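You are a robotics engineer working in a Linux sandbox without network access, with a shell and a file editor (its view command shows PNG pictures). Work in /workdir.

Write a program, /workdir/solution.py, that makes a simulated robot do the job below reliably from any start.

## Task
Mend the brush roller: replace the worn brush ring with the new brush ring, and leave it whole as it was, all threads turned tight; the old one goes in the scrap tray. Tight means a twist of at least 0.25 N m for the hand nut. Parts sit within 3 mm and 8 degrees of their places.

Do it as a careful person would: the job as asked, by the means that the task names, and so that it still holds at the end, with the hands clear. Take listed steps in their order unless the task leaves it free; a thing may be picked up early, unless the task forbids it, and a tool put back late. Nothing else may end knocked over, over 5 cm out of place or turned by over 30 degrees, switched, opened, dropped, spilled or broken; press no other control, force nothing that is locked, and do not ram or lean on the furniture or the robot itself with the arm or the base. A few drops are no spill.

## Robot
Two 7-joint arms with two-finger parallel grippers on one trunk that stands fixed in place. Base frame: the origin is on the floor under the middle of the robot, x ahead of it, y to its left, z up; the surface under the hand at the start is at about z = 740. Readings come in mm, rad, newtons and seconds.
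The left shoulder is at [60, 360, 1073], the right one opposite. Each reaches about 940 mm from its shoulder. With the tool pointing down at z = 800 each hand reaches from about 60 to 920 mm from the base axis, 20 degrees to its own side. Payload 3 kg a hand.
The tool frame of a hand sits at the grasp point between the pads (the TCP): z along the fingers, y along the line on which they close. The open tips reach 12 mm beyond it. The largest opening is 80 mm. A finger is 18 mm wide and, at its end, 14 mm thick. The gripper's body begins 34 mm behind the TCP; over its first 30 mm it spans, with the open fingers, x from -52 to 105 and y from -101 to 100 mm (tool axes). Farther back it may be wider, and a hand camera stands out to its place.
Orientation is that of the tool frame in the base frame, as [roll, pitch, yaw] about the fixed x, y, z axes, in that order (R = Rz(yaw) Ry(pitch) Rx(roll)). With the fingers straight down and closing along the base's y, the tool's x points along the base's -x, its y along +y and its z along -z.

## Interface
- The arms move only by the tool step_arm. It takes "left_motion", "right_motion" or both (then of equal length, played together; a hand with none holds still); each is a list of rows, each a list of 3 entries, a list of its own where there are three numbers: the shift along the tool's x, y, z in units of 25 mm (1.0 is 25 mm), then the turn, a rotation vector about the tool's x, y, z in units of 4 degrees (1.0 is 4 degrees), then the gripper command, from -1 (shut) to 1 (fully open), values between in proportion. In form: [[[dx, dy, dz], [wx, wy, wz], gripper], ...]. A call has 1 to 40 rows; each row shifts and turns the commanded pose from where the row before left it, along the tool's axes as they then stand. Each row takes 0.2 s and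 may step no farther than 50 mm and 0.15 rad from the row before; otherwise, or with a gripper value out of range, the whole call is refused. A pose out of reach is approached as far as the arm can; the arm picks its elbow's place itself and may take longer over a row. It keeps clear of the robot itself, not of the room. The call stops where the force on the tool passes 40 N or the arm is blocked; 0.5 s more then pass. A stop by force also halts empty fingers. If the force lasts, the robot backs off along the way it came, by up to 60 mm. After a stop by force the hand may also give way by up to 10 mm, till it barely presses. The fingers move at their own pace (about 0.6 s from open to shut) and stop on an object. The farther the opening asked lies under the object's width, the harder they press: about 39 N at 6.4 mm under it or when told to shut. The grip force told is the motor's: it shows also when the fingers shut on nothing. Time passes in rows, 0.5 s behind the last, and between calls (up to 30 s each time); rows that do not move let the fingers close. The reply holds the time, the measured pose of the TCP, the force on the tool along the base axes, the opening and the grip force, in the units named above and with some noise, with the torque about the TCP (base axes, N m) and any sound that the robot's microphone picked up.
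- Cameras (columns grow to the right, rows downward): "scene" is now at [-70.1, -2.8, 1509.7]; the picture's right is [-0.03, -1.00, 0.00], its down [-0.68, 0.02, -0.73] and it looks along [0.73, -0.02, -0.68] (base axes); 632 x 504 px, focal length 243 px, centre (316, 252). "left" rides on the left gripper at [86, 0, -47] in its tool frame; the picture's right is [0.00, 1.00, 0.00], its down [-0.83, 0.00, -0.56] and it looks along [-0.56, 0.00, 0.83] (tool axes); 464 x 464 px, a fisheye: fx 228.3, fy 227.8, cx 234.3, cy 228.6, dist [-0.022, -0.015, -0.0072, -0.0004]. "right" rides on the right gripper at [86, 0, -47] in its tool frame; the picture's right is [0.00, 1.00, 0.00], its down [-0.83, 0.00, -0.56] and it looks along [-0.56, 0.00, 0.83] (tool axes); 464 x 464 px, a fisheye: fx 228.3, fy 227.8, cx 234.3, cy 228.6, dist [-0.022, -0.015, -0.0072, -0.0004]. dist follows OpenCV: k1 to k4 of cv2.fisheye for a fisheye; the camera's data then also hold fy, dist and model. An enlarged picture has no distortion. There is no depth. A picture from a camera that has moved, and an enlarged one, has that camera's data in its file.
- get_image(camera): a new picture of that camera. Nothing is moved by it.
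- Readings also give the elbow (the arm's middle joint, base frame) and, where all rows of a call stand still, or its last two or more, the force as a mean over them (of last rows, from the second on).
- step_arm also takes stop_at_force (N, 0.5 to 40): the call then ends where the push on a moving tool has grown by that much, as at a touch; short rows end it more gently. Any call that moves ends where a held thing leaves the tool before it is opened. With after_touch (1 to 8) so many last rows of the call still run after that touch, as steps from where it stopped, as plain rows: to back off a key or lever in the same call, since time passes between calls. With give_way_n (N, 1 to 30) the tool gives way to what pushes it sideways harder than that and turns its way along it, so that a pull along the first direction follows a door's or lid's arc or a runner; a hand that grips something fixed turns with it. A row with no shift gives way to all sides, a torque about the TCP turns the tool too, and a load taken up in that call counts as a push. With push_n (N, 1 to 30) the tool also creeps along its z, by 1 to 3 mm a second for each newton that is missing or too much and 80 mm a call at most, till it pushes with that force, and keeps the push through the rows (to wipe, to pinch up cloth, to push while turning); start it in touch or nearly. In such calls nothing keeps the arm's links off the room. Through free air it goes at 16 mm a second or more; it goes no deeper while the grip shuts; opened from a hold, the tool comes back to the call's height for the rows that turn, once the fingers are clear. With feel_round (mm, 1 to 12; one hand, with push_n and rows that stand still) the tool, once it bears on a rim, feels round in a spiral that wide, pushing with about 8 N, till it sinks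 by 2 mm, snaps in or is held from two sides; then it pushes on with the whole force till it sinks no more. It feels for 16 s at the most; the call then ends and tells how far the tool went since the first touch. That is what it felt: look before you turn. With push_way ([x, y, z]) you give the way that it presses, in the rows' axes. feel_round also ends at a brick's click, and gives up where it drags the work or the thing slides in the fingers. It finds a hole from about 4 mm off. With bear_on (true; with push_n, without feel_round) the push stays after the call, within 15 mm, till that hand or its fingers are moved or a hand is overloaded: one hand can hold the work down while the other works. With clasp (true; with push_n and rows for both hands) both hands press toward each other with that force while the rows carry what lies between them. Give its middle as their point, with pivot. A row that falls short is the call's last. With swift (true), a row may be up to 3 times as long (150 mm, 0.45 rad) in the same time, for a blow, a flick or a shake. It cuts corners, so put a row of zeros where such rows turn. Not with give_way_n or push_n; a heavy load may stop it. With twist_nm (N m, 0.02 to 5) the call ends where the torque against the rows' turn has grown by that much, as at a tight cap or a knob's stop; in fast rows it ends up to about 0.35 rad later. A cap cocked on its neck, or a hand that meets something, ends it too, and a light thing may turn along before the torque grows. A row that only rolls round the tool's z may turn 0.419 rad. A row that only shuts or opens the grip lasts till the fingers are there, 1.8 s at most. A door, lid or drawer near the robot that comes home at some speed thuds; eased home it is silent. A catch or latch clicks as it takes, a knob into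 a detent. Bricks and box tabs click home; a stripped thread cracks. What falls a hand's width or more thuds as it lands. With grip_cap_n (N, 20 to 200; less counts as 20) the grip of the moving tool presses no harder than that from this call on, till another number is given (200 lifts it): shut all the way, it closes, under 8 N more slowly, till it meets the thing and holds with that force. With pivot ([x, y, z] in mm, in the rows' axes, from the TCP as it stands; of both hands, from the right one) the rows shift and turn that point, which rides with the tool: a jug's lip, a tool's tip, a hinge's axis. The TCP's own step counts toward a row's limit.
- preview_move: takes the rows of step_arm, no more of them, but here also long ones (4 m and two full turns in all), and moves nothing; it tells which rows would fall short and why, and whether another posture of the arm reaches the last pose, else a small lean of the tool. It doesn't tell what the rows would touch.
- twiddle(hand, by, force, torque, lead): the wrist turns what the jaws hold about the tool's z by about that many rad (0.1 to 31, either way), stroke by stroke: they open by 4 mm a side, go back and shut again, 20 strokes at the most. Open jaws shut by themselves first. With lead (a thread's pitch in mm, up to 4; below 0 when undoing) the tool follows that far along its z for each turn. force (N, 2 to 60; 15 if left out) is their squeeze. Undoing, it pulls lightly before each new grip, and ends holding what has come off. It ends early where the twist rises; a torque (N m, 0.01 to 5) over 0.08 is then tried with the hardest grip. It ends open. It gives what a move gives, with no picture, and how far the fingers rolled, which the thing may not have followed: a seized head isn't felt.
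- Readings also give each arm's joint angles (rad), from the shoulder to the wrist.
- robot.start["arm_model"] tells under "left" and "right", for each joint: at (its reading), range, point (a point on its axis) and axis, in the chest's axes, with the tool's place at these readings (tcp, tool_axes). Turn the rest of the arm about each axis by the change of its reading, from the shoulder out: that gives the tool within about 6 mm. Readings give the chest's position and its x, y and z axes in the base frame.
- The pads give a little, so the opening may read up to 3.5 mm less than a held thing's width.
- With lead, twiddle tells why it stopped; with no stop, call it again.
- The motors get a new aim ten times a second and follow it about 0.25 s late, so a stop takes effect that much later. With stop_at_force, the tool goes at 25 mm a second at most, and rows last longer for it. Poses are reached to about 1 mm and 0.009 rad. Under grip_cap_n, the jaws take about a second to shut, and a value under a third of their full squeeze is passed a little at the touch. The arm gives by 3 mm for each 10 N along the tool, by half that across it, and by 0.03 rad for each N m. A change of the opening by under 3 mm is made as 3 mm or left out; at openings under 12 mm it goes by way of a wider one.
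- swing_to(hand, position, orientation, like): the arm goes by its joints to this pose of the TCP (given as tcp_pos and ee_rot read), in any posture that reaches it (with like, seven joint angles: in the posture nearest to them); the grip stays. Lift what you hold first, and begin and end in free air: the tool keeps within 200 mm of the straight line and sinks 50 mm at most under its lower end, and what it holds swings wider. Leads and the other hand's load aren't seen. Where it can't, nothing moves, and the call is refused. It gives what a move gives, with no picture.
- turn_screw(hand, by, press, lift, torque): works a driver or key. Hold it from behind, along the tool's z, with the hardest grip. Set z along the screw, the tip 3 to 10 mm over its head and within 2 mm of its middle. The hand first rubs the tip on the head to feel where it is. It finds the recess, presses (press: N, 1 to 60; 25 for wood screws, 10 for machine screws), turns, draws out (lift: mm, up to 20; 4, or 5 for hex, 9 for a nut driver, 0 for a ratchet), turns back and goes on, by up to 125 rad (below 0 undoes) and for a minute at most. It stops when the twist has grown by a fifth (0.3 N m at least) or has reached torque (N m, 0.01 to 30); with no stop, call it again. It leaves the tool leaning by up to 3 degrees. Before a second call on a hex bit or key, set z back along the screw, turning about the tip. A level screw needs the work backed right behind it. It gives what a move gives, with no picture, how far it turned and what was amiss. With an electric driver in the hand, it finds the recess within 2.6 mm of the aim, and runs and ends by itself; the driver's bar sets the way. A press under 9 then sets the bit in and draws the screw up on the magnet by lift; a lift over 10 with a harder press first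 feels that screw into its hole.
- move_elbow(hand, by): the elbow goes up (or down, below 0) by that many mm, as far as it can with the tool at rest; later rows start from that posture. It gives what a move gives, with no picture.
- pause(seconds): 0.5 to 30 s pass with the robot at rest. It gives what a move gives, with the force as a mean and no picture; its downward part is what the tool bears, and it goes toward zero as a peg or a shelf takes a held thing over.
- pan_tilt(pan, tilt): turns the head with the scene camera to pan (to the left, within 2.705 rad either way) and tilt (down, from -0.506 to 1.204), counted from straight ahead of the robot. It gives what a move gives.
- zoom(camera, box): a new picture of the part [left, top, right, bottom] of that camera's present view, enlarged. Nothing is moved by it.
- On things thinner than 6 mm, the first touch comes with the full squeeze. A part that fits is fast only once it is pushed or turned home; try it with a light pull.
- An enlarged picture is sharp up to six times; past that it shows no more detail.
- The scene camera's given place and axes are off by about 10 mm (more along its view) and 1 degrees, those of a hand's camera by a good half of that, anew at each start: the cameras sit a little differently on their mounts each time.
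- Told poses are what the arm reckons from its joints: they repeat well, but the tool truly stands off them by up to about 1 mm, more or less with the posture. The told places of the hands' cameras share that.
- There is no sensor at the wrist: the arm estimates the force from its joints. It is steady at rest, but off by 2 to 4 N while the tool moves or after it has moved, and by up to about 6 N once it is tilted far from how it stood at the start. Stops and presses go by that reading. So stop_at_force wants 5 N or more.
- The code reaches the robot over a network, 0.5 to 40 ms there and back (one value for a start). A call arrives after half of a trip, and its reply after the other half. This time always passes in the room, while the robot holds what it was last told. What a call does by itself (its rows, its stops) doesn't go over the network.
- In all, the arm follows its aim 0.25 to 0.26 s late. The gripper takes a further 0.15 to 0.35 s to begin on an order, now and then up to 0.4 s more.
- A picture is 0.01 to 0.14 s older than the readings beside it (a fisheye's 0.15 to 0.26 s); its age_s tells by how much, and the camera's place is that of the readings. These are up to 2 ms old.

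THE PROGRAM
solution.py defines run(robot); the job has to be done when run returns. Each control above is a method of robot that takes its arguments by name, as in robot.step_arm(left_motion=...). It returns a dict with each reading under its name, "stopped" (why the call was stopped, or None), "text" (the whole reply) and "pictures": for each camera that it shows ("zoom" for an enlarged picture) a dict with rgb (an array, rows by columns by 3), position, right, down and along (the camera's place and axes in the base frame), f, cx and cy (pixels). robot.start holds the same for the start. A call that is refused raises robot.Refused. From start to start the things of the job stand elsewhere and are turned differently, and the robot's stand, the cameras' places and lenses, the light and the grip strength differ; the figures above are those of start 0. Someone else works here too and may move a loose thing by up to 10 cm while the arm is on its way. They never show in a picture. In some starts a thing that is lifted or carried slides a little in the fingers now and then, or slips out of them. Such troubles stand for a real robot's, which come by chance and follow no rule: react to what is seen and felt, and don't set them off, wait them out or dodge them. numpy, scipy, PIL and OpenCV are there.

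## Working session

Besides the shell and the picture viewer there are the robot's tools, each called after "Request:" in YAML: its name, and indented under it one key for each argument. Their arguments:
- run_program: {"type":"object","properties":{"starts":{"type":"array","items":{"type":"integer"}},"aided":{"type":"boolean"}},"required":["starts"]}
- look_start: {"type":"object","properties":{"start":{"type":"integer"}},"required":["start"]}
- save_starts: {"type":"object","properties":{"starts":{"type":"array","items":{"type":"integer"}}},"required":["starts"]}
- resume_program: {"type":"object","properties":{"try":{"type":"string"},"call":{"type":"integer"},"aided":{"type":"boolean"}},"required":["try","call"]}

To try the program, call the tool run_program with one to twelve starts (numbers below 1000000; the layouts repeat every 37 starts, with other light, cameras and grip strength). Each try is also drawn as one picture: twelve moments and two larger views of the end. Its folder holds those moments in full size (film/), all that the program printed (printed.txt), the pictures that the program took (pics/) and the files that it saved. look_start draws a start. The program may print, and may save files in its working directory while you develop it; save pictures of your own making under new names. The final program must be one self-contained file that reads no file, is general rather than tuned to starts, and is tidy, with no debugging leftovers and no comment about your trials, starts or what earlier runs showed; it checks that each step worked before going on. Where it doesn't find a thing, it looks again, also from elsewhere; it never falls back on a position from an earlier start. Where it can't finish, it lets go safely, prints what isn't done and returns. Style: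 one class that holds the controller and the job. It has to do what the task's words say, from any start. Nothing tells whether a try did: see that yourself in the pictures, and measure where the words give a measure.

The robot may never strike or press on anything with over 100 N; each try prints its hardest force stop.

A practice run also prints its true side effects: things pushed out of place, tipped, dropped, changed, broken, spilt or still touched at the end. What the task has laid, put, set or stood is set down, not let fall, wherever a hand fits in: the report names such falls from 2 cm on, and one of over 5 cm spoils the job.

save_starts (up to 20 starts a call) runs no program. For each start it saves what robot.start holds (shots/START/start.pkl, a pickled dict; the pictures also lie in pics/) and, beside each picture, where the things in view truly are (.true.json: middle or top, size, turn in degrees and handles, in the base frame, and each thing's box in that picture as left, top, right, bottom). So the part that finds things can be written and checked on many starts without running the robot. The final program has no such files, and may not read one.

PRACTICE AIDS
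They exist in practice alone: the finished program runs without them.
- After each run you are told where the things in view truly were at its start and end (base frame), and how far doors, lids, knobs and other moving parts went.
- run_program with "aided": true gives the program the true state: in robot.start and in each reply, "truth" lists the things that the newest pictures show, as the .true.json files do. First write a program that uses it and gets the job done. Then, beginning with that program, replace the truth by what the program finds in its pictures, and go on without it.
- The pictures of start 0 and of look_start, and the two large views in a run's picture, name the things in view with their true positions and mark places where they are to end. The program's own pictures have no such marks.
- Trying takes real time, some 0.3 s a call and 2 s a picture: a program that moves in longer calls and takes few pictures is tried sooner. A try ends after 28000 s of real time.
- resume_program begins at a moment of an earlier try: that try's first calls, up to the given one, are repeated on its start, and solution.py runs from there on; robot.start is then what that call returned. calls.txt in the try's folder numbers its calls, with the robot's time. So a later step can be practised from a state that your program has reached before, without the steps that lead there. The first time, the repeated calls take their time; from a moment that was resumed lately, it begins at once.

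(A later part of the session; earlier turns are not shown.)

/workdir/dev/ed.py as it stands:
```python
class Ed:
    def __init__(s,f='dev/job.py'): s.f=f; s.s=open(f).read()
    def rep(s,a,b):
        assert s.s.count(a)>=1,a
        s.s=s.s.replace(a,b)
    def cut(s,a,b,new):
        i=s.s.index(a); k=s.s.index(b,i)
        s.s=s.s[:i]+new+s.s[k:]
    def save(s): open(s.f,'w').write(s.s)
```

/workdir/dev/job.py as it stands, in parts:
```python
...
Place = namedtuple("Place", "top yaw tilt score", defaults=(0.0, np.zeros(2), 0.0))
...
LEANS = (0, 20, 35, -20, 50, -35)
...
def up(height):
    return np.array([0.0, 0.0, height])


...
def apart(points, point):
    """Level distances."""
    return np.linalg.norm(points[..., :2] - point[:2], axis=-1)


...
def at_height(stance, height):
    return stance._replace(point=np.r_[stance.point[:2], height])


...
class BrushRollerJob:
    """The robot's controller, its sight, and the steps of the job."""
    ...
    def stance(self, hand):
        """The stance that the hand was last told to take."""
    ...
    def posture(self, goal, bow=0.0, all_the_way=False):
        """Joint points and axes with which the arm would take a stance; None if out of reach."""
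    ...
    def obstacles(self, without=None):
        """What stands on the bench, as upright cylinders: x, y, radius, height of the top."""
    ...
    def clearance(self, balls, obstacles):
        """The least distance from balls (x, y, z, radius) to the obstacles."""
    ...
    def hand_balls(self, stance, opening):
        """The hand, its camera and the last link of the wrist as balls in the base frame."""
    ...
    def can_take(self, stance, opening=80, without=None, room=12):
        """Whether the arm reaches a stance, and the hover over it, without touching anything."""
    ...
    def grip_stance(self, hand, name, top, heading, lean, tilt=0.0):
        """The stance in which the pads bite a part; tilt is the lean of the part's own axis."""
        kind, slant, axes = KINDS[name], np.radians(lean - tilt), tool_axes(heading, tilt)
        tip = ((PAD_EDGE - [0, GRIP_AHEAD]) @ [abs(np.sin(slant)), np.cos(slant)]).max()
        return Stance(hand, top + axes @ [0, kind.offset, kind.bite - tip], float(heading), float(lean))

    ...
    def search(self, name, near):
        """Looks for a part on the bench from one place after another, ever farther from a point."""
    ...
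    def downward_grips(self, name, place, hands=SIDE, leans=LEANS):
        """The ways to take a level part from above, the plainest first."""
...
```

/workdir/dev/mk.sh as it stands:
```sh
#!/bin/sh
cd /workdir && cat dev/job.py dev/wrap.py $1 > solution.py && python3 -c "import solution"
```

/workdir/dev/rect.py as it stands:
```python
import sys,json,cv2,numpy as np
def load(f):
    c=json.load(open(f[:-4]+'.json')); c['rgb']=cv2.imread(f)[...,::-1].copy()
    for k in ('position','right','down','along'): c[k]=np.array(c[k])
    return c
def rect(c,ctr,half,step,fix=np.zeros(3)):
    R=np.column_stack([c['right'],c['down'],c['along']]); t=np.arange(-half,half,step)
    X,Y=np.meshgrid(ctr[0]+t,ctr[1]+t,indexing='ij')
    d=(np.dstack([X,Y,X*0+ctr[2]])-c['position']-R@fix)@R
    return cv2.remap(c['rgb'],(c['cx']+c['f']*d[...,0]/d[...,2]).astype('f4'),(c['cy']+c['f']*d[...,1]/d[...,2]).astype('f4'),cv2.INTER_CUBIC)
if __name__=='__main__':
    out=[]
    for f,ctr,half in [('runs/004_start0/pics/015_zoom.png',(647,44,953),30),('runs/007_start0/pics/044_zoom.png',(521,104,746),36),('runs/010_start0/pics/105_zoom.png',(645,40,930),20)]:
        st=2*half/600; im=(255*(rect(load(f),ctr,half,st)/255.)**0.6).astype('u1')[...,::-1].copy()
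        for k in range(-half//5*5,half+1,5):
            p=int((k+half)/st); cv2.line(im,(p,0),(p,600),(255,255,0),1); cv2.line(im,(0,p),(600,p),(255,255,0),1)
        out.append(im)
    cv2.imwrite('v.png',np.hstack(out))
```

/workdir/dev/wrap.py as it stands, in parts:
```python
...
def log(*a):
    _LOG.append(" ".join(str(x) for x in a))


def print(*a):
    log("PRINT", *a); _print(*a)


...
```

View /workdir/runs/053_start45/film.png

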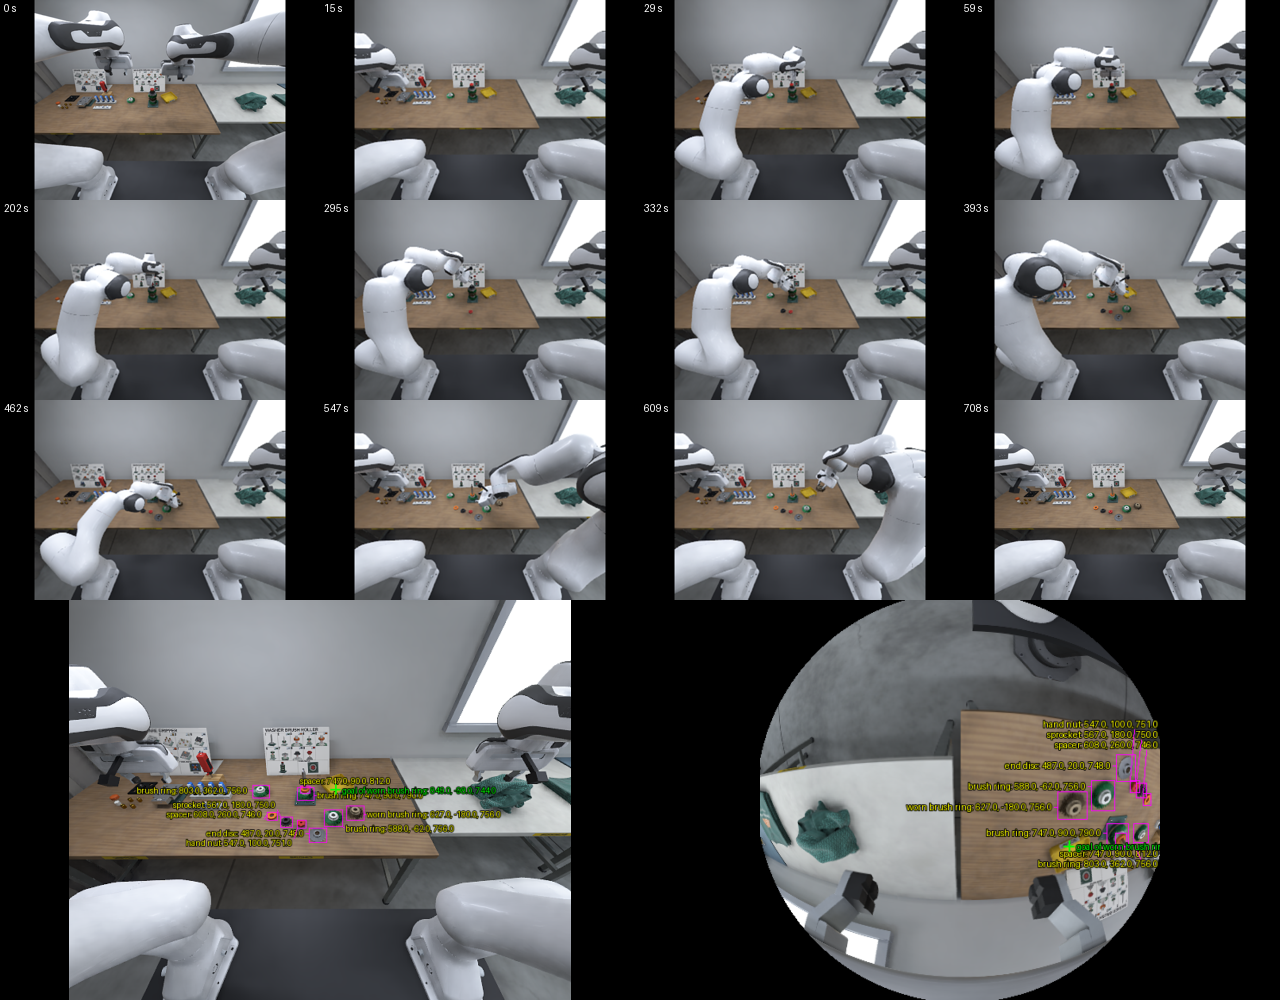

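```bash
cd /workdir && cat dev/off.py; cat > dev/t_tray.py <<'EOF'
import sys, pickle, numpy as np
sys.path.insert(0,'dev')
from job import *
np.set_printoptions(precision=0, suppress=True)
class R: pass
def load(run,n):
    r=R(); r.start=pickle.load(open(f'runs/{run}/start.pkl','rb'))
    j=BrushRollerJob(r); j.__dict__.update(pickle.load(open(f'runs/{run}/state_{n}.pkl','rb')))
    j.lying={k:Place(*v) for k,v in j.lying.items()}; j.shaft=Place(*j.shaft); j.tray=Place(*j.tray)
    return j
if __name__=="__main__":
  for run,n,tray in (("053_start45",144,Place(np.array([851.1,-93.5,745.1]),120)),("053_start39",153,Place(np.array([651.9,-267.3,743.3]),126))):
    j=load(run,n); print(run,'tray',j.tray, j.shaft.top)
    j.tray=tray
    c=j.clutter[apart(j.clutter,tray.top)<260]; print('clutter near',len(c)); print(np.column_stack([c[:,:2]-tray.top[:2],c[:,3]-740])[:60].T)
    for lean in LEANS:
        row=[]
        for heading in range(75,401,15):
            s=j.grip_stance('right','worn ring',tray.top+up(32),heading,lean)
            ob=j.obstacles('worn ring'); cl=j.clearance(j.hand_balls(s,63),ob)
            row.append(f"{cl:3.0f}"+("*" if j.can_take(s,63,'worn ring',6) else "r" if j.posture(s) is None else "h" if j.posture(at_height(s,1002)) is None else " "))
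        print(lean,' '.join(row))
EOF
python3 dev/t_tray.py
```

```text
"""offline helpers: job with logged mount errors + pictures of a run"""
import sys,re,json,glob,pickle,numpy as np,cv2
sys.path.insert(0,'dev')
from job import *
import job as J
from rect import load
np.set_printoptions(precision=2,suppress=True,linewidth=200)
class Fake:
    def __init__(s,st): s.start=st
    def get_image(s,camera): return s.start
def open_run(run):
    s=int(run.split('start')[-1])%37
    st=pickle.load(open(f'shots/{s}/start.pkl','rb'))
    for c in ('left','right','scene'): st['pictures'][c]=load(f'{run}/pics/000_{c}.png')
    j=BrushRollerJob(Fake(st))
    t=open(run+'/log.txt').read(); tops={}
    for m in re.finditer(r'calibrate (\w+) .*\n(?:   \[.*\n)*      -> \[(.*?)\] mount \[(.*?)\]',t):
        j.mount_error[m[1]]=np.array(m[3].split(),float)/[1,1,1,57.3,57.3,57.3]; tops[m[1]]=np.array(m[2].split(),float)
    for h in SIDE: j.learn_wood(j.view(h,st['pictures'][h]),np.array([700.,0,740]))
    return j,tops
def pic(j,run,n,hand): return j.view(hand,load(glob.glob(f'{run}/pics/{n:03d}_*.png')[0]))
053_start45 tray Place(top=array([ 875., -117.,  745.]), yaw=30, tilt=array([0., 0.]), score=1.0253502130508423) [747.  90. 951.]
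clutter near 60
[[-88. -88. -72. -56. -56. -24.  -8.  -8.   8.  24. 136. 136. 136. 152.
  152. 152. 152. 152. 168. 168. 168. 168. 168. 168. 168. 184. 184. 184.
  184. 184. 184. 184. 184. 200. 200. 200. 200. 200. 200. 200. 200. 200.
  216. 216. 216. 216. 216. 216. 216. 216. 232. 232. 232. 232. 232. 232.
  248. 248. 248. 248.]
 [ 30.  46.  46.  46.  62.  78.  78.  94.  94.  94.  94. 110. 126.  62.
   78.  94. 110. 126.  30.  46.  62.  78.  94. 110. 126.  30.  46.  62.
   78.  94. 110. 126. 142.  30.  46.  62.  78.  94. 110. 126. 142. 158.
   30.  46.  62.  78.  94. 110. 126. 142.  30.  46.  62.  78.  94. 110.
   30.  46.  62.  78.]
 [166. 241. 256. 256. 256. 106.  91.  76.  76.  46. 256. 256. 256. 256.
  256. 256. 256. 256. 256. 256. 256. 256. 256. 256. 256. 256. 256. 256.
  256. 256. 256. 256. 256. 256. 256. 256. 256. 256. 256. 256. 256. 256.
  256. 256. 256. 256. 256. 256. 256. 256. 256. 256. 256. 256. 256. 256.
  256. 256. 256. 256.]]
0   0r   0r   0r   0r   0r   0r   0r   0r   0r   0r   0r   0r   0r   2r  14r   7r  11r  10r   0r   0r   0r   0r
20   0r  16r  13r   0r   0r   0r   0r   0r   0r   0r   0r   0r   0r  -2r -20r -37r -48r -47  -30  -12    0    0 
35   6*  14r  14r   5r   6r   4r   7r -21r -32r -35r -24r   0r   0r   0r -17r -39r -48  -48  -48  -28   -6    0 
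-20   0r  -2r -20r -37r -48r -47  -30  -12    0    0    0    0    0r  16r  21r  19r  21r  20r   8r   0r   0r   0r
50   3    0r   0r   0r   0r   0r   3r -28r -48r -48r -46r  -0r  -2r   0r  -7r -43r -23  -38  -32  -16    0   -2r
-35   0r   0r -17r -39r -48  -48  -48  -28   -6    0    0    0    6    6r   6r   8r   6r   6r   6r -21r -32r -35r
053_start39 tray Place(top=array([ 672., -291.,  743.]), yaw=36, tilt=array([0., 0.]), score=1.1359094381332397) [648. -59. 949.]
clutter near 13
[[-100.  -84.  -84.  -68.  -68.  -52.  -36.  -20.  -20.   -4.   12.  236.
   236.]
 [  27.   27.   43.   43.   59.   59.   75.   75.   91.   91.  107.   91.
   107.]
 [ 209.  209.  209.  194.  194.  179.  149.  119.  104.  104.   74.   29.
   104.]]
0   0h   0    0    0    0    0    0    0    0    0    0    0    0    0   15*  13*  16*  14*   0    0    0    0 
20   0    7    0    0    0    0    0    0    0    0    0    0    0   -6  -19  -29  -31  -30  -28  -21   -6    0 
35   0   15*  14*  10*  11*  10*  12*   5    0    0    0    0    0  -17  -33  -39  -48  -48  -48  -30   -8    0 
-20   0r  -6r -19  -29  -31  -30  -28  -21   -6    0    0    0    0   13*  22*  19*  19*  22*   7*   0    0    0 
50   3    6*   3    2    1    1    6    2    0    0    0    0   -4  -46  -19  -23  -29  -34  -44  -25r   0r   0r
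-35   0r -17r -33r -39r -48r -48  -48r -30r  -8r   0    0    0    0    6*   6*   8*   8*   6*   6*   5    0    0 
```

```bash
cd /workdir && cat > dev/e4.py <<'EOF'
import sys; sys.path.insert(0,'dev')
from ed import Ed
e=Ed()
e.rep("(apart(grid, self.tray.top) < 110)","(apart(grid, self.tray.top) < 155)")
e.rep("if self.stance(hand).point[2] < goal.point[2] + 7:","if self.stance(hand).point[2] < goal.point[2] + 11:")
e.save()
EOF
python3 dev/e4.py; cat > dev/t_tray2.py <<'EOF'
import sys, glob, re, json
sys.path.insert(0,'dev')
from t_tray import *
seen=set()
for run in sorted(glob.glob('runs/0[345]*_start*'),reverse=True):
    s=int(run.split('start')[1])%37
    try: t=open(run+'/log.txt').read()
    except: continue
    m=re.search(r'STATE (\d+) scrap',t); k=re.search(r'look_for_tray.*\n.*\[\(\[(.*?)\], (.*?)\)',t)
    if s in seen or not m or not k: continue
    try: j=load(run[5:],int(m[1]))
    except Exception as ex: continue
    if j.bare is None or len(j.bare)<14000: continue
    seen.add(s)
    true=np.array(k[1].split(','),float); est=j.tray.top
    j.clutter=j.clutter[apart(j.clutter,est)>160]
    out=[]
    for d in ([0,0],[100,0],[70,70],[70,-70],[0,-100],[-70,70]):
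        j.tray=Place(true+[*d,0],float(k[2]))
        g=next(j.downward_grips('worn ring',Place(j.tray.top+up(32))),None)
        out.append('NONE' if g is None else f"{g[0][0]}{g[1]:.0f}/{g[2]}")
    print(s,run,true,est-true,j.shaft.top[:2],out,flush=True)
EOF
python3 dev/t_tray2.py
```

```text
10 runs/053_start47 [ 767. -166.  744.] [4. 6. 1.] [747.  41.] ['r180/0', 'r360/20', 'r315/20', 'r180/0', 'r180/0', 'r120/0']
9 runs/053_start46 [ 676. -153.  744.] [11. -2.  1.] [647.  41.] ['r180/0', 'r180/0', 'r180/0', 'r180/0', 'r180/0', 'r120/0']
8 runs/053_start45 [849. -98. 744.] [ 26. -19.   1.] [747.  90.] ['r360/20', 'NONE', 'NONE', 'r360/35', 'r300/20', 'r240/0']
7 runs/053_start44 [ 749. -292.  744.] [13. -8. -2.] [698.  -9.] ['r180/0', 'r180/0', 'r180/0', 'r180/0', 'r180/0', 'r180/0']
6 runs/053_start43 [ 759. -225.  744.] [12. -7.  0.] [647.  40.] ['r180/0', 'r300/20', 'r375/35', 'r180/0', 'r180/0', 'r180/0']
5 runs/053_start42 [ 639. -270.  744.] [ 7. -1.  3.] [598. -10.] ['r180/0', 'r180/0', 'r180/0', 'r180/0', 'r180/0', 'r180/0']
4 runs/053_start41 [ 669. -285.  744.] [15. -5.  0.] [696. -10.] ['r180/0', 'r180/0', 'r180/0', 'r180/0', 'r180/0', 'r180/0']
3 runs/053_start40 [ 718. -567.  744.] [ 8. 12. -0.] [ 645. -259.] ['r180/0', 'r285/20', 'r180/0', 'r300/35', 'r255/35', 'r180/0']
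2 runs/053_start39 [ 653. -269.  744.] [ 19. -22.  -1.] [648. -59.] ['r180/0', 'r180/0', 'r180/0', 'r180/0', 'r180/0', 'r180/0']
1 runs/053_start38 [ 774. -138.  744.] [9. 1. 0.] [646. 139.] ['r180/0', 'r360/20', 'r360/35', 'r300/20', 'r180/0', 'r180/0']
0 runs/053_start37 [ 665. -179.  744.] [11. -1.  2.] [648.  41.] ['r180/0', 'r180/0', 'r180/0', 'r180/0', 'r180/0', 'r120/0']
36 runs/053_start36 [ 693. -286.  744.] [12. -2. -1.] [596. -12.] ['r180/0', 'r180/0', 'r180/0', 'r180/0', 'r180/0', 'r180/0']
35 runs/047_start35 [ 723. -185.  744.] [11. -3. -0.] [746.  40.] ['r180/0', 'r180/0', 'r180/0', 'r180/0', 'r180/0', 'r180/0']
32 runs/047_start32 [ 731. -228.  744.] [-6.  7.  0.] [697.  92.] ['r180/0', 'r180/0', 'r180/0', 'r180/0', 'r180/0', 'r180/0']
31 runs/047_start31 [ 672. -288.  744.] [ 9. -1.  0.] [ 697. -109.] ['r180/0', 'r180/0', 'r300/0', 'r180/0', 'r180/0', 'r180/0']
30 runs/047_start30 [ 753. -337.  744.] [ 23. -13.   0.] [747. -10.] ['r180/0', 'r300/20', 'r180/0', 'r180/0', 'r180/0', 'r180/0']
29 runs/047_start29 [ 777. -320.  744.] [19. -2. -0.] [ 696. -109.] ['r180/0', 'r75/35', 'r360/35', 'r180/0', 'r180/0', 'r240/0']
28 runs/047_start28 [ 805. -287.  744.] [11.  1. -1.] [748.  42.] ['r180/0', 'r360/20', 'r360/20', 'r300/20', 'r180/0', 'r180/0']
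27 runs/047_start27 [ 793. -227.  744.] [ 32. -13.   1.] [697.  40.] ['r180/0', 'r360/20', 'r240/-20', 'r300/20', 'r180/0', 'r180/0']
26 runs/047_start26 [ 683. -153.  744.] [20.  4.  0.] [647.  39.] ['r180/0', 'r180/0', 'r180/0', 'r180/0', 'r180/0', 'r120/0']
25 runs/047_start25 [ 619. -213.  744.] [16. -9.  0.] [647.  90.] ['r180/0', 'r180/0', 'r180/0', 'r180/0', 'r180/0', 'r180/0']
23 runs/047_start23 [ 723. -211.  744.] [15. -7.  1.] [598.  91.] ['r180/0', 'r180/0', 'r180/0', 'r180/0', 'r180/0', 'r180/0']
24 runs/039_start24 [ 685. -164.  744.] [  8. -11.   0.] [697.  90.] ['r180/0', 'r180/0', 'r180/0', 'r180/0', 'r180/0', 'r180/0']
22 runs/039_start22 [ 702. -335.  744.] [-5.  3.  1.] [697.  -9.] ['r180/0', 'r180/0', 'r180/0', 'r180/0', 'r180/0', 'r180/0']
21 runs/039_start21 [ 765. -256.  744.] [33. -0. -0.] [646.  39.] ['r180/0', 'r300/20', 'r300/20', 'r180/0', 'r180/0', 'r180/0']
20 runs/039_start20 [ 775. -215.  744.] [14. -8. -0.] [797.  89.] ['r180/0', 'r360/20', 'r360/20', 'r180/0', 'r180/0', 'r180/0']
19 runs/039_start19 [ 719. -228.  744.] [12.  5.  2.] [647.  41.] ['r180/0', 'r180/0', 'r180/0', 'r180/0', 'r180/0', 'r180/0']
18 runs/039_start18 [ 771. -111.  744.] [12. -8.  0.] [747.  90.] ['r180/0', 'r360/20', 'r360/20', 'r300/20', 'r180/0', 'r120/0']
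17 runs/039_start17 [ 682. -290.  744.] [0. 4. 0.] [ 698. -110.] ['r180/0', 'r180/0', 'r300/0', 'r180/0', 'r180/0', 'r180/0']
16 runs/039_start16 [ 717. -246.  744.] [10.  6.  0.] [747.  40.] ['r180/0', 'r180/0', 'r180/0', 'r180/0', 'r180/0', 'r180/0']
15 runs/039_start15 [ 757. -138.  744.] [ 19. -16.  -0.] [748.  90.] ['r180/0', 'r360/20', 'r345/20', 'r180/0', 'r180/0', 'r180/0']
14 runs/039_start14 [ 676. -205.  744.] [ 15. -11.  -0.] [647.  40.] ['r180/0', 'r180/0', 'r180/0', 'r180/0', 'r180/0', 'r180/0']
13 runs/039_start13 [ 832. -275.  744.] [10. -9. -0.] [745. -60.] ['r180/0', 'r210/-35', 'r180/-20', 'r180/-20', 'r180/0', 'r240/0']
11 runs/039_start11 [695. -99. 744.] [22. -7. -0.] [697.  90.] ['r180/0', 'r180/0', 'r165/0', 'r180/0', 'r180/0', 'r240/0']
```

```bash
cd /workdir && sh dev/mk.sh
```

```text
(no output)
```

Request:
run_program:
  starts: [82,48,49,50,51,52,53,54,55,56,57,58]
  aided: true

```text
start 82: the program ran to its end; ended at 1061 s after 347 calls; force stops 0; side effects: none; picture: runs/054_start82/film.png
truly, at the start (base frame, mm): brush ring middle [747.0, 90.0, 790.0], turned -90.0 degrees; brush ring middle [803.0, 362.0, 756.0], turned -170.0 degrees; brush ring middle [747.0, 90.0, 878.0], turned -90.0 degrees; end disc middle [747.0, 90.0, 902.0], turned -90.0 degrees; sprocket middle [747.0, 90.0, 920.0], turned -90.0 degrees; hand nut middle [747.0, 90.0, 941.0], turned -90.0 degrees; worn brush ring middle [747.0, 90.0, 834.0], turned -90.0 degrees; scrap tray top [849.0, -98.0, 744.0], turned -61.0 degrees
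truly, at the end (base frame, mm): brush ring middle [747.0, 90.0, 790.0], turned -90.0 degrees; brush ring middle [747.0, 90.0, 834.0], turned -150.0 degrees; brush ring middle [747.0, 90.0, 878.0], turned -90.0 degrees; end disc middle [747.0, 91.0, 902.0], turned -90.0 degrees; sprocket middle [747.0, 90.0, 920.0], turned -90.0 degrees; hand nut middle [747.0, 90.0, 941.0], turned -148.0 degrees; worn brush ring middle [858.0, -97.0, 760.0], turned 93.0 degrees; scrap tray top [849.0, -98.0, 744.0], turned -61.0 degrees
done: the roller has its new ring and the worn one is in the scrap tray
END 347 calls, clock 1061.5 cpu 34

start 48: the program ran to its end; ended at 991 s after 332 calls; force stops 0; side effects: none; picture: runs/054_start48/film.png
truly, at the start (base frame, mm): brush ring middle [697.0, 90.0, 790.0], turned -90.0 degrees; brush ring middle [609.0, 243.0, 756.0], turned 161.0 degrees; brush ring middle [697.0, 90.0, 878.0], turned -90.0 degrees; end disc middle [697.0, 90.0, 902.0], turned -90.0 degrees; sprocket middle [697.0, 90.0, 920.0], turned -90.0 degrees; hand nut middle [697.0, 90.0, 941.0], turned -90.0 degrees; worn brush ring middle [697.0, 90.0, 834.0], turned -90.0 degrees; scrap tray top [695.0, -99.0, 744.0], turned -111.0 degrees
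truly, at the end (base frame, mm): brush ring middle [697.0, 90.0, 790.0], turned -90.0 degrees; brush ring middle [697.0, 90.0, 834.0], turned 150.0 degrees; spacer middle [697.0, 90.0, 856.0], turned -90.0 degrees; brush ring middle [697.0, 90.0, 878.0], turned -90.0 degrees; end disc middle [697.0, 91.0, 902.0], turned -89.0 degrees; sprocket middle [697.0, 90.0, 920.0], turned -91.0 degrees; hand nut middle [697.0, 90.0, 941.0], turned -161.0 degrees; worn brush ring middle [698.0, -100.0, 760.0], turned -91.0 degrees; scrap tray top [695.0, -99.0, 744.0], turned -111.0 degrees; air elbow middle [621.0, 582.0, 764.0], turned -90.0 degrees
done: the roller has its new ring and the worn one is in the scrap tray
END 332 calls, clock 990.9 cpu 29

start 49: the program ran to its end; ended at 1019 s after 346 calls; force stops 0; side effects: none; picture: runs/054_start49/film.png
truly, at the start (base frame, mm): brush ring middle [697.0, -10.0, 790.0], turned -90.0 degrees; brush ring middle [681.0, 191.0, 756.0], turned 139.0 degrees; brush ring middle [697.0, -10.0, 878.0], turned -90.0 degrees; end disc middle [697.0, -10.0, 902.0], turned -90.0 degrees; sprocket middle [697.0, -10.0, 920.0], turned -90.0 degrees; hand nut middle [697.0, -10.0, 941.0], turned -90.0 degrees; worn brush ring middle [697.0, -10.0, 834.0], turned -90.0 degrees; scrap tray top [723.0, -289.0, 744.0], turned -93.0 degrees; scrap tray middle [723.0, -289.0, 757.0], turned -93.0 degrees
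truly, at the end (base frame, mm): brush ring middle [697.0, -10.0, 790.0], turned -90.0 degrees; spacer middle [697.0, -10.0, 812.0], turned -90.0 degrees; brush ring middle [697.0, -9.0, 834.0], turned 150.0 degrees; brush ring middle [697.0, -9.0, 878.0], turned -90.0 degrees; end disc middle [697.0, -10.0, 902.0], turned -90.0 degrees; sprocket middle [697.0, -9.0, 920.0], turned -90.0 degrees; hand nut middle [697.0, -10.0, 941.0], turned 40.0 degrees; worn brush ring middle [727.0, -286.0, 760.0], turned -90.0 degrees; scrap tray top [723.0, -289.0, 744.0], turned -93.0 degrees; air elbow middle [621.0, 530.0, 764.0], turned -90.0 degrees; air elbow middle [621.0, 482.0, 764.0], turned -90.0 degrees
done: the roller has its new ring and the worn one is in the scrap tray
END 346 calls, clock 1019.3 cpu 30

start 50: the program ran to its end; ended at 1006 s after 341 calls; force stops 0; side effects: none; picture: runs/054_start50/film.png
truly, at the start (base frame, mm): brush ring middle [747.0, -60.0, 790.0], turned -90.0 degrees; brush ring middle [812.0, 224.0, 756.0], turned 18.0 degrees; brush ring middle [747.0, -60.0, 878.0], turned -90.0 degrees; end disc middle [747.0, -60.0, 902.0], turned -90.0 degrees; sprocket middle [747.0, -60.0, 920.0], turned -90.0 degrees; hand nut middle [747.0, -60.0, 941.0], turned -90.0 degrees; worn brush ring middle [747.0, -60.0, 834.0], turned -90.0 degrees; scrap tray top [832.0, -275.0, 744.0], turned -60.0 degrees
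truly, at the end (base frame, mm): brush ring middle [747.0, -60.0, 790.0], turned -90.0 degrees; spacer middle [746.0, -60.0, 812.0], turned -90.0 degrees; brush ring middle [747.0, -60.0, 834.0], turned 30.0 degrees; brush ring middle [747.0, -60.0, 878.0], turned -90.0 degrees; end disc middle [748.0, -60.0, 902.0], turned -90.0 degrees; sprocket middle [747.0, -60.0, 920.0], turned -90.0 degrees; hand nut middle [747.0, -60.0, 941.0], turned 44.0 degrees; worn brush ring middle [834.0, -273.0, 760.0], turned -91.0 degrees; scrap tray top [832.0, -275.0, 744.0], turned -60.0 degrees
done: the roller has its new ring and the worn one is in the scrap tray
END 341 calls, clock 1005.8 cpu 29

start 51: the program ran to its end; ended at 973 s after 330 calls; force stops 0; side effects: none; picture: runs/054_start51/film.png
truly, at the start (base frame, mm): brush ring middle [647.0, 40.0, 790.0], turned -90.0 degrees; brush ring middle [544.0, 177.0, 756.0], turned 0.0 degrees; brush ring middle [647.0, 40.0, 878.0], turned -90.0 degrees; end disc middle [647.0, 40.0, 902.0], turned -90.0 degrees; sprocket middle [647.0, 40.0, 920.0], turned -90.0 degrees; hand nut middle [647.0, 40.0, 941.0], turned -90.0 degrees; worn brush ring middle [647.0, 40.0, 834.0], turned -90.0 degrees; scrap tray top [676.0, -205.0, 744.0], turned -57.0 degrees; scrap tray middle [676.0, -205.0, 757.0], turned -57.0 degrees
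truly, at the end (base frame, mm): brush ring middle [647.0, 40.0, 790.0], turned -90.0 degrees; brush ring middle [647.0, 40.0, 834.0], turned -30.0 degrees; brush ring middle [647.0, 40.0, 878.0], turned -90.0 degrees; end disc middle [647.0, 41.0, 902.0], turned -90.0 degrees; sprocket middle [647.0, 40.0, 920.0], turned -90.0 degrees; hand nut middle [647.0, 40.0, 941.0], turned -145.0 degrees; worn brush ring middle [678.0, -203.0, 760.0], turned -90.0 degrees; scrap tray top [676.0, -205.0, 744.0], turned -57.0 degrees; air elbow middle [571.0, 532.0, 764.0], turned -90.0 degrees; air elbow middle [571.0, 580.0, 764.0], turned -90.0 degrees; soft finger middle [666.0, 508.0, 797.0], turned -90.0 degrees; soft finger middle [666.0, 566.0, 797.0], turned -90.0 degrees; screw and elbow holder middle [577.0, 600.0, 748.0], turned -90.0 degrees; soft finger middle [666.0, 624.0, 797.0], turned -90.0 degrees; electric cross screwdriver middle [766.0, 610.0, 899.0], turned -90.0 degrees
done: the roller has its new ring and the worn one is in the scrap tray
END 330 calls, clock 973.1 cpu 29

start 52: the program ran to its end; ended at 1127 s after 384 calls; force stops 0; side effects: none; picture: runs/054_start52/film.png
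truly, at the start (base frame, mm): brush ring middle [747.0, 90.0, 790.0], turned -90.0 degrees; brush ring middle [813.0, 447.0, 756.0], turned -100.0 degrees; brush ring middle [747.0, 90.0, 878.0], turned -90.0 degrees; end disc middle [747.0, 90.0, 902.0], turned -90.0 degrees; sprocket middle [747.0, 90.0, 920.0], turned -90.0 degrees; hand nut middle [747.0, 90.0, 941.0], turned -90.0 degrees; worn brush ring middle [747.0, 90.0, 834.0], turned -90.0 degrees; scrap tray top [757.0, -138.0, 744.0], turned -58.0 degrees; scrap tray middle [757.0, -138.0, 757.0], turned -58.0 degrees
truly, at the end (base frame, mm): brush ring middle [747.0, 90.0, 790.0], turned -90.0 degrees; brush ring middle [747.0, 90.0, 834.0], turned -90.0 degrees; spacer middle [746.0, 90.0, 856.0], turned -90.0 degrees; brush ring middle [747.0, 90.0, 878.0], turned -90.0 degrees; end disc middle [747.0, 89.0, 902.0], turned -90.0 degrees; sprocket middle [747.0, 90.0, 920.0], turned -90.0 degrees; hand nut middle [747.0, 90.0, 941.0], turned -151.0 degrees; worn brush ring middle [760.0, -133.0, 760.0], turned -90.0 degrees; scrap tray top [757.0, -138.0, 744.0], turned -58.0 degrees
truly, parts that move: electric cross screwdriver shaft turns from 0 (shut) to 360 (open) degrees: -0 at the start, -0 to -0 on the way, -0 at the end
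trying again: the worn ring slipped out of the fingers
trying again: the new ring slipped out of the fingers
done: the roller has its new ring and the worn one is in the scrap tray
END 384 calls, clock 1127.1 cpu 34

start 53: the program ran to its end; ended at 1091 s after 356 calls; force stops 0; side effects: none; picture: runs/054_start53/film.png
truly, at the start (base frame, mm): brush ring middle [747.0, 40.0, 790.0], turned -90.0 degrees; brush ring middle [565.0, 59.0, 756.0], turned -48.0 degrees; brush ring middle [747.0, 40.0, 878.0], turned -90.0 degrees; end disc middle [747.0, 40.0, 902.0], turned -90.0 degrees; sprocket middle [747.0, 40.0, 920.0], turned -90.0 degrees; hand nut middle [747.0, 40.0, 941.0], turned -90.0 degrees; worn brush ring middle [747.0, 40.0, 834.0], turned -90.0 degrees; scrap tray top [717.0, -246.0, 744.0], turned -83.0 degrees
truly, at the end (base frame, mm): brush ring middle [747.0, 40.0, 790.0], turned -90.0 degrees; brush ring middle [747.0, 41.0, 834.0], turned -30.0 degrees; brush ring middle [748.0, 40.0, 878.0], turned -90.0 degrees; end disc middle [748.0, 40.0, 902.0], turned -90.0 degrees; sprocket middle [747.0, 41.0, 920.0], turned -90.0 degrees; hand nut middle [747.0, 40.0, 941.0], turned -152.0 degrees; worn brush ring middle [720.0, -247.0, 760.0], turned -90.0 degrees; scrap tray top [717.0, -246.0, 744.0], turned -83.0 degrees
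truly, parts that move: way bar (green end pushed in: it drives in; red: o slides from -5 (shut) to 5 (open) mm: 5 at the start, 5 to 5 on the way, 5 at the end
trying again: the worn ring was missed by the jaws
done: the roller has its new ring and the worn one is in the scrap tray
END 356 calls, clock 1090.7 cpu 36

start 54: the program ran to its end; ended at 1058 s after 372 calls; force stops 0; side effects: none; picture: runs/054_start54/film.png
truly, at the start (base frame, mm): brush ring middle [697.0, -110.0, 790.0], turned -90.0 degrees; brush ring middle [709.0, 93.0, 756.0], turned -62.0 degrees; brush ring middle [697.0, -110.0, 878.0], turned -90.0 degrees; end disc middle [697.0, -110.0, 902.0], turned -90.0 degrees; sprocket middle [697.0, -110.0, 920.0], turned -90.0 degrees; hand nut middle [697.0, -110.0, 941.0], turned -90.0 degrees; worn brush ring middle [697.0, -110.0, 834.0], turned -90.0 degrees; scrap tray top [682.0, -290.0, 744.0], turned -103.0 degrees
truly, at the end (base frame, mm): brush ring middle [697.0, -110.0, 790.0], turned -90.0 degrees; spacer middle [697.0, -110.0, 812.0], turned -90.0 degrees; brush ring middle [697.0, -110.0, 834.0], turned -90.0 degrees; spacer middle [698.0, -111.0, 856.0], turned -90.0 degrees; brush ring middle [697.0, -110.0, 878.0], turned -90.0 degrees; end disc middle [697.0, -111.0, 902.0], turned -87.0 degrees; sprocket middle [697.0, -110.0, 920.0], turned -90.0 degrees; hand nut middle [697.0, -110.0, 941.0], turned 39.0 degrees; worn brush ring middle [686.0, -294.0, 760.0], turned -90.0 degrees; scrap tray top [682.0, -290.0, 744.0], turned -103.0 degrees; air elbow middle [621.0, 430.0, 764.0], turned -90.0 degrees
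trying again: the worn ring slipped out of the fingers
trying again: the worn ring slipped out of the fingers
done: the roller has its new ring and the worn one is in the scrap tray
END 372 calls, clock 1058.3 cpu 35

start 55: the program ran to its end; ended at 990 s after 325 calls; force stops 0; side effects: none; picture: runs/054_start55/film.png
truly, at the start (base frame, mm): brush ring middle [747.0, 90.0, 790.0], turned -90.0 degrees; brush ring middle [748.0, 246.0, 756.0], turned 105.0 degrees; brush ring middle [747.0, 90.0, 878.0], turned -90.0 degrees; end disc middle [747.0, 90.0, 902.0], turned -90.0 degrees; sprocket middle [747.0, 90.0, 920.0], turned -90.0 degrees; hand nut middle [747.0, 90.0, 941.0], turned -90.0 degrees; worn brush ring middle [747.0, 90.0, 834.0], turned -90.0 degrees; scrap tray top [770.0, -110.0, 744.0], turned -123.0 degrees
truly, at the end (base frame, mm): brush ring middle [747.0, 90.0, 790.0], turned -90.0 degrees; brush ring middle [747.0, 90.0, 834.0], turned 91.0 degrees; brush ring middle [747.0, 90.0, 878.0], turned -88.0 degrees; end disc middle [747.0, 91.0, 902.0], turned -89.0 degrees; sprocket middle [747.0, 90.0, 920.0], turned -90.0 degrees; hand nut middle [747.0, 90.0, 941.0], turned -146.0 degrees; worn brush ring middle [769.0, -109.0, 760.0], turned -89.0 degrees; scrap tray top [770.0, -110.0, 744.0], turned -123.0 degrees
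done: the roller has its new ring and the worn one is in the scrap tray
END 325 calls, clock 989.6 cpu 29

start 56: the program ran to its end; ended at 1015 s after 335 calls; force stops 0; side effects: none; picture: runs/054_start56/film.png
truly, at the start (base frame, mm): brush ring middle [647.0, 40.0, 790.0], turned -90.0 degrees; brush ring middle [520.0, 282.0, 756.0], turned 18.0 degrees; brush ring middle [647.0, 40.0, 878.0], turned -90.0 degrees; end disc middle [647.0, 40.0, 902.0], turned -90.0 degrees; sprocket middle [647.0, 40.0, 920.0], turned -90.0 degrees; hand nut middle [647.0, 40.0, 941.0], turned -90.0 degrees; worn brush ring middle [647.0, 40.0, 834.0], turned -90.0 degrees; scrap tray top [719.0, -229.0, 744.0], turned -87.0 degrees
truly, at the end (base frame, mm): brush ring middle [647.0, 40.0, 790.0], turned -90.0 degrees; spacer middle [647.0, 40.0, 812.0], turned -90.0 degrees; brush ring middle [648.0, 40.0, 834.0], turned 90.0 degrees; brush ring middle [647.0, 40.0, 878.0], turned -90.0 degrees; end disc middle [646.0, 39.0, 902.0], turned -90.0 degrees; sprocket middle [647.0, 40.0, 920.0], turned -90.0 degrees; hand nut middle [647.0, 40.0, 941.0], turned -136.0 degrees; worn brush ring middle [723.0, -229.0, 760.0], turned -90.0 degrees; scrap tray top [719.0, -229.0, 744.0], turned -87.0 degrees; air elbow middle [571.0, 532.0, 764.0], turned -90.0 degrees; air elbow middle [571.0, 580.0, 764.0], turned -90.0 degrees; soft finger middle [666.0, 508.0, 797.0], turned -90.0 degrees; soft finger middle [666.0, 566.0, 797.0], turned -90.0 degrees; screw and elbow holder middle [577.0, 600.0, 748.0], turned -90.0 degrees; electric cross screwdriver middle [766.0, 610.0, 899.0], turned -90.0 degrees; soft finger middle [666.0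, 624.0, 797.0], turned -90.0 degrees
done: the roller has its new ring and the worn one is in the scrap tray
END 335 calls, clock 1014.9 cpu 28

start 57: the program ran to its end; ended at 663 s after 222 calls; force stops 0; side effects: none; picture: runs/054_start57/film.png
truly, at the start (base frame, mm): brush ring middle [797.0, 90.0, 790.0], turned -90.0 degrees; brush ring middle [820.0, 215.0, 756.0], turned 124.0 degrees; brush ring middle [797.0, 90.0, 878.0], turned -90.0 degrees; end disc middle [797.0, 90.0, 902.0], turned -90.0 degrees; sprocket middle [797.0, 90.0, 920.0], turned -90.0 degrees; hand nut middle [797.0, 90.0, 941.0], turned -90.0 degrees; worn brush ring middle [797.0, 90.0, 834.0], turned -90.0 degrees; scrap tray top [775.0, -215.0, 744.0], turned -84.0 degrees; scrap tray middle [775.0, -215.0, 757.0], turned -84.0 degrees
truly, at the end (base frame, mm): brush ring middle [797.0, 90.0, 790.0], turned -90.0 degrees; spacer middle [797.0, 90.0, 812.0], turned -90.0 degrees; brush ring middle [820.0, 215.0, 756.0], turned 124.0 degrees; spacer middle [558.0, 241.0, 746.0], turned -89.0 degrees; brush ring middle [517.0, 129.0, 756.0], turned -90.0 degrees; end disc middle [638.0, -20.0, 748.0], turned -90.0 degrees; sprocket middle [618.0, 180.0, 750.0], turned -90.0 degrees; hand nut middle [598.0, 100.0, 751.0], turned -89.0 degrees; worn brush ring middle [557.0, -120.0, 756.0], turned -90.0 degrees; scrap tray top [775.0, -215.0, 744.0], turned -84.0 degrees
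trying again: the worn ring is not where it lay
trying again: the worn ring is not where it lay
trying again: the worn ring is not where it lay
top, "is not where it lay")
    ~~~~~~~~~^^^^^^^^^^^^^^^^^^^^^^^^^^^^^^^^^^
  File "solution.py", line 326, in lose
    raise Trouble(f"the {name} {how}")
          ~~~~~~~^^^^^^^^^^^^^^^^^^^^^
  File "solution.py", line 1564, in _count
    if _seen[text] > (1 if "nut is not seen in its place" in text else 3): raise KeyboardInterrupt(text)
                                                                           ^^^^^^^^^^^^^^^^^^^^^^^^^^^^^
KeyboardInterrupt: the worn ring is not where it lay

END 222 calls, clock 662.6 cpu 35

start 58: the program ran to its end; ended at 1117 s after 405 calls; force stops 0; side effects: none; picture: runs/054_start58/film.png
truly, at the start (base frame, mm): brush ring middle [647.0, 40.0, 790.0], turned -90.0 degrees; brush ring middle [713.0, 310.0, 756.0], turned -128.0 degrees; brush ring middle [647.0, 40.0, 878.0], turned -90.0 degrees; end disc middle [647.0, 40.0, 902.0], turned -90.0 degrees; sprocket middle [647.0, 40.0, 920.0], turned -90.0 degrees; hand nut middle [647.0, 40.0, 941.0], turned -90.0 degrees; worn brush ring middle [647.0, 40.0, 834.0], turned -90.0 degrees; scrap tray top [765.0, -256.0, 744.0], turned -126.0 degrees
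truly, at the end (base frame, mm): brush ring middle [647.0, 40.0, 790.0], turned -90.0 degrees; brush ring middle [647.0, 40.0, 834.0], turned -150.0 degrees; brush ring middle [647.0, 40.0, 878.0], turned -90.0 degrees; end disc middle [648.0, 40.0, 902.0], turned -90.0 degrees; sprocket middle [647.0, 40.0, 920.0], turned -90.0 degrees; hand nut middle [647.0, 40.0, 941.0], turned -136.0 degrees; worn brush ring middle [767.0, -255.0, 760.0], turned -91.0 degrees; scrap tray top [765.0, -256.0, 744.0], turned -126.0 degrees; air elbow middle [571.0, 532.0, 764.0], turned -90.0 degrees; air elbow middle [571.0, 580.0, 764.0], turned -90.0 degrees; soft finger middle [666.0, 508.0, 797.0], turned -90.0 degrees; soft finger middle [666.0, 566.0, 797.0], turned -90.0 degrees; screw and elbow holder middle [577.0, 600.0, 748.0], turned -90.0 degrees; soft finger middle [666.0, 624.0, 797.0], turned -90.0 degrees; electric cross screwdriver middle [766.0, 610.0, 899.0], turned -90.0 degrees
trying again: the spacer slipped out of the fingers
trying again: the spacer slipped out of the fingers
trying again: the top ring slipped out of the fingers
done: the roller has its new ring and the worn one is in the scrap tray
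END 405 calls, clock 1117.2 cpu 35
```

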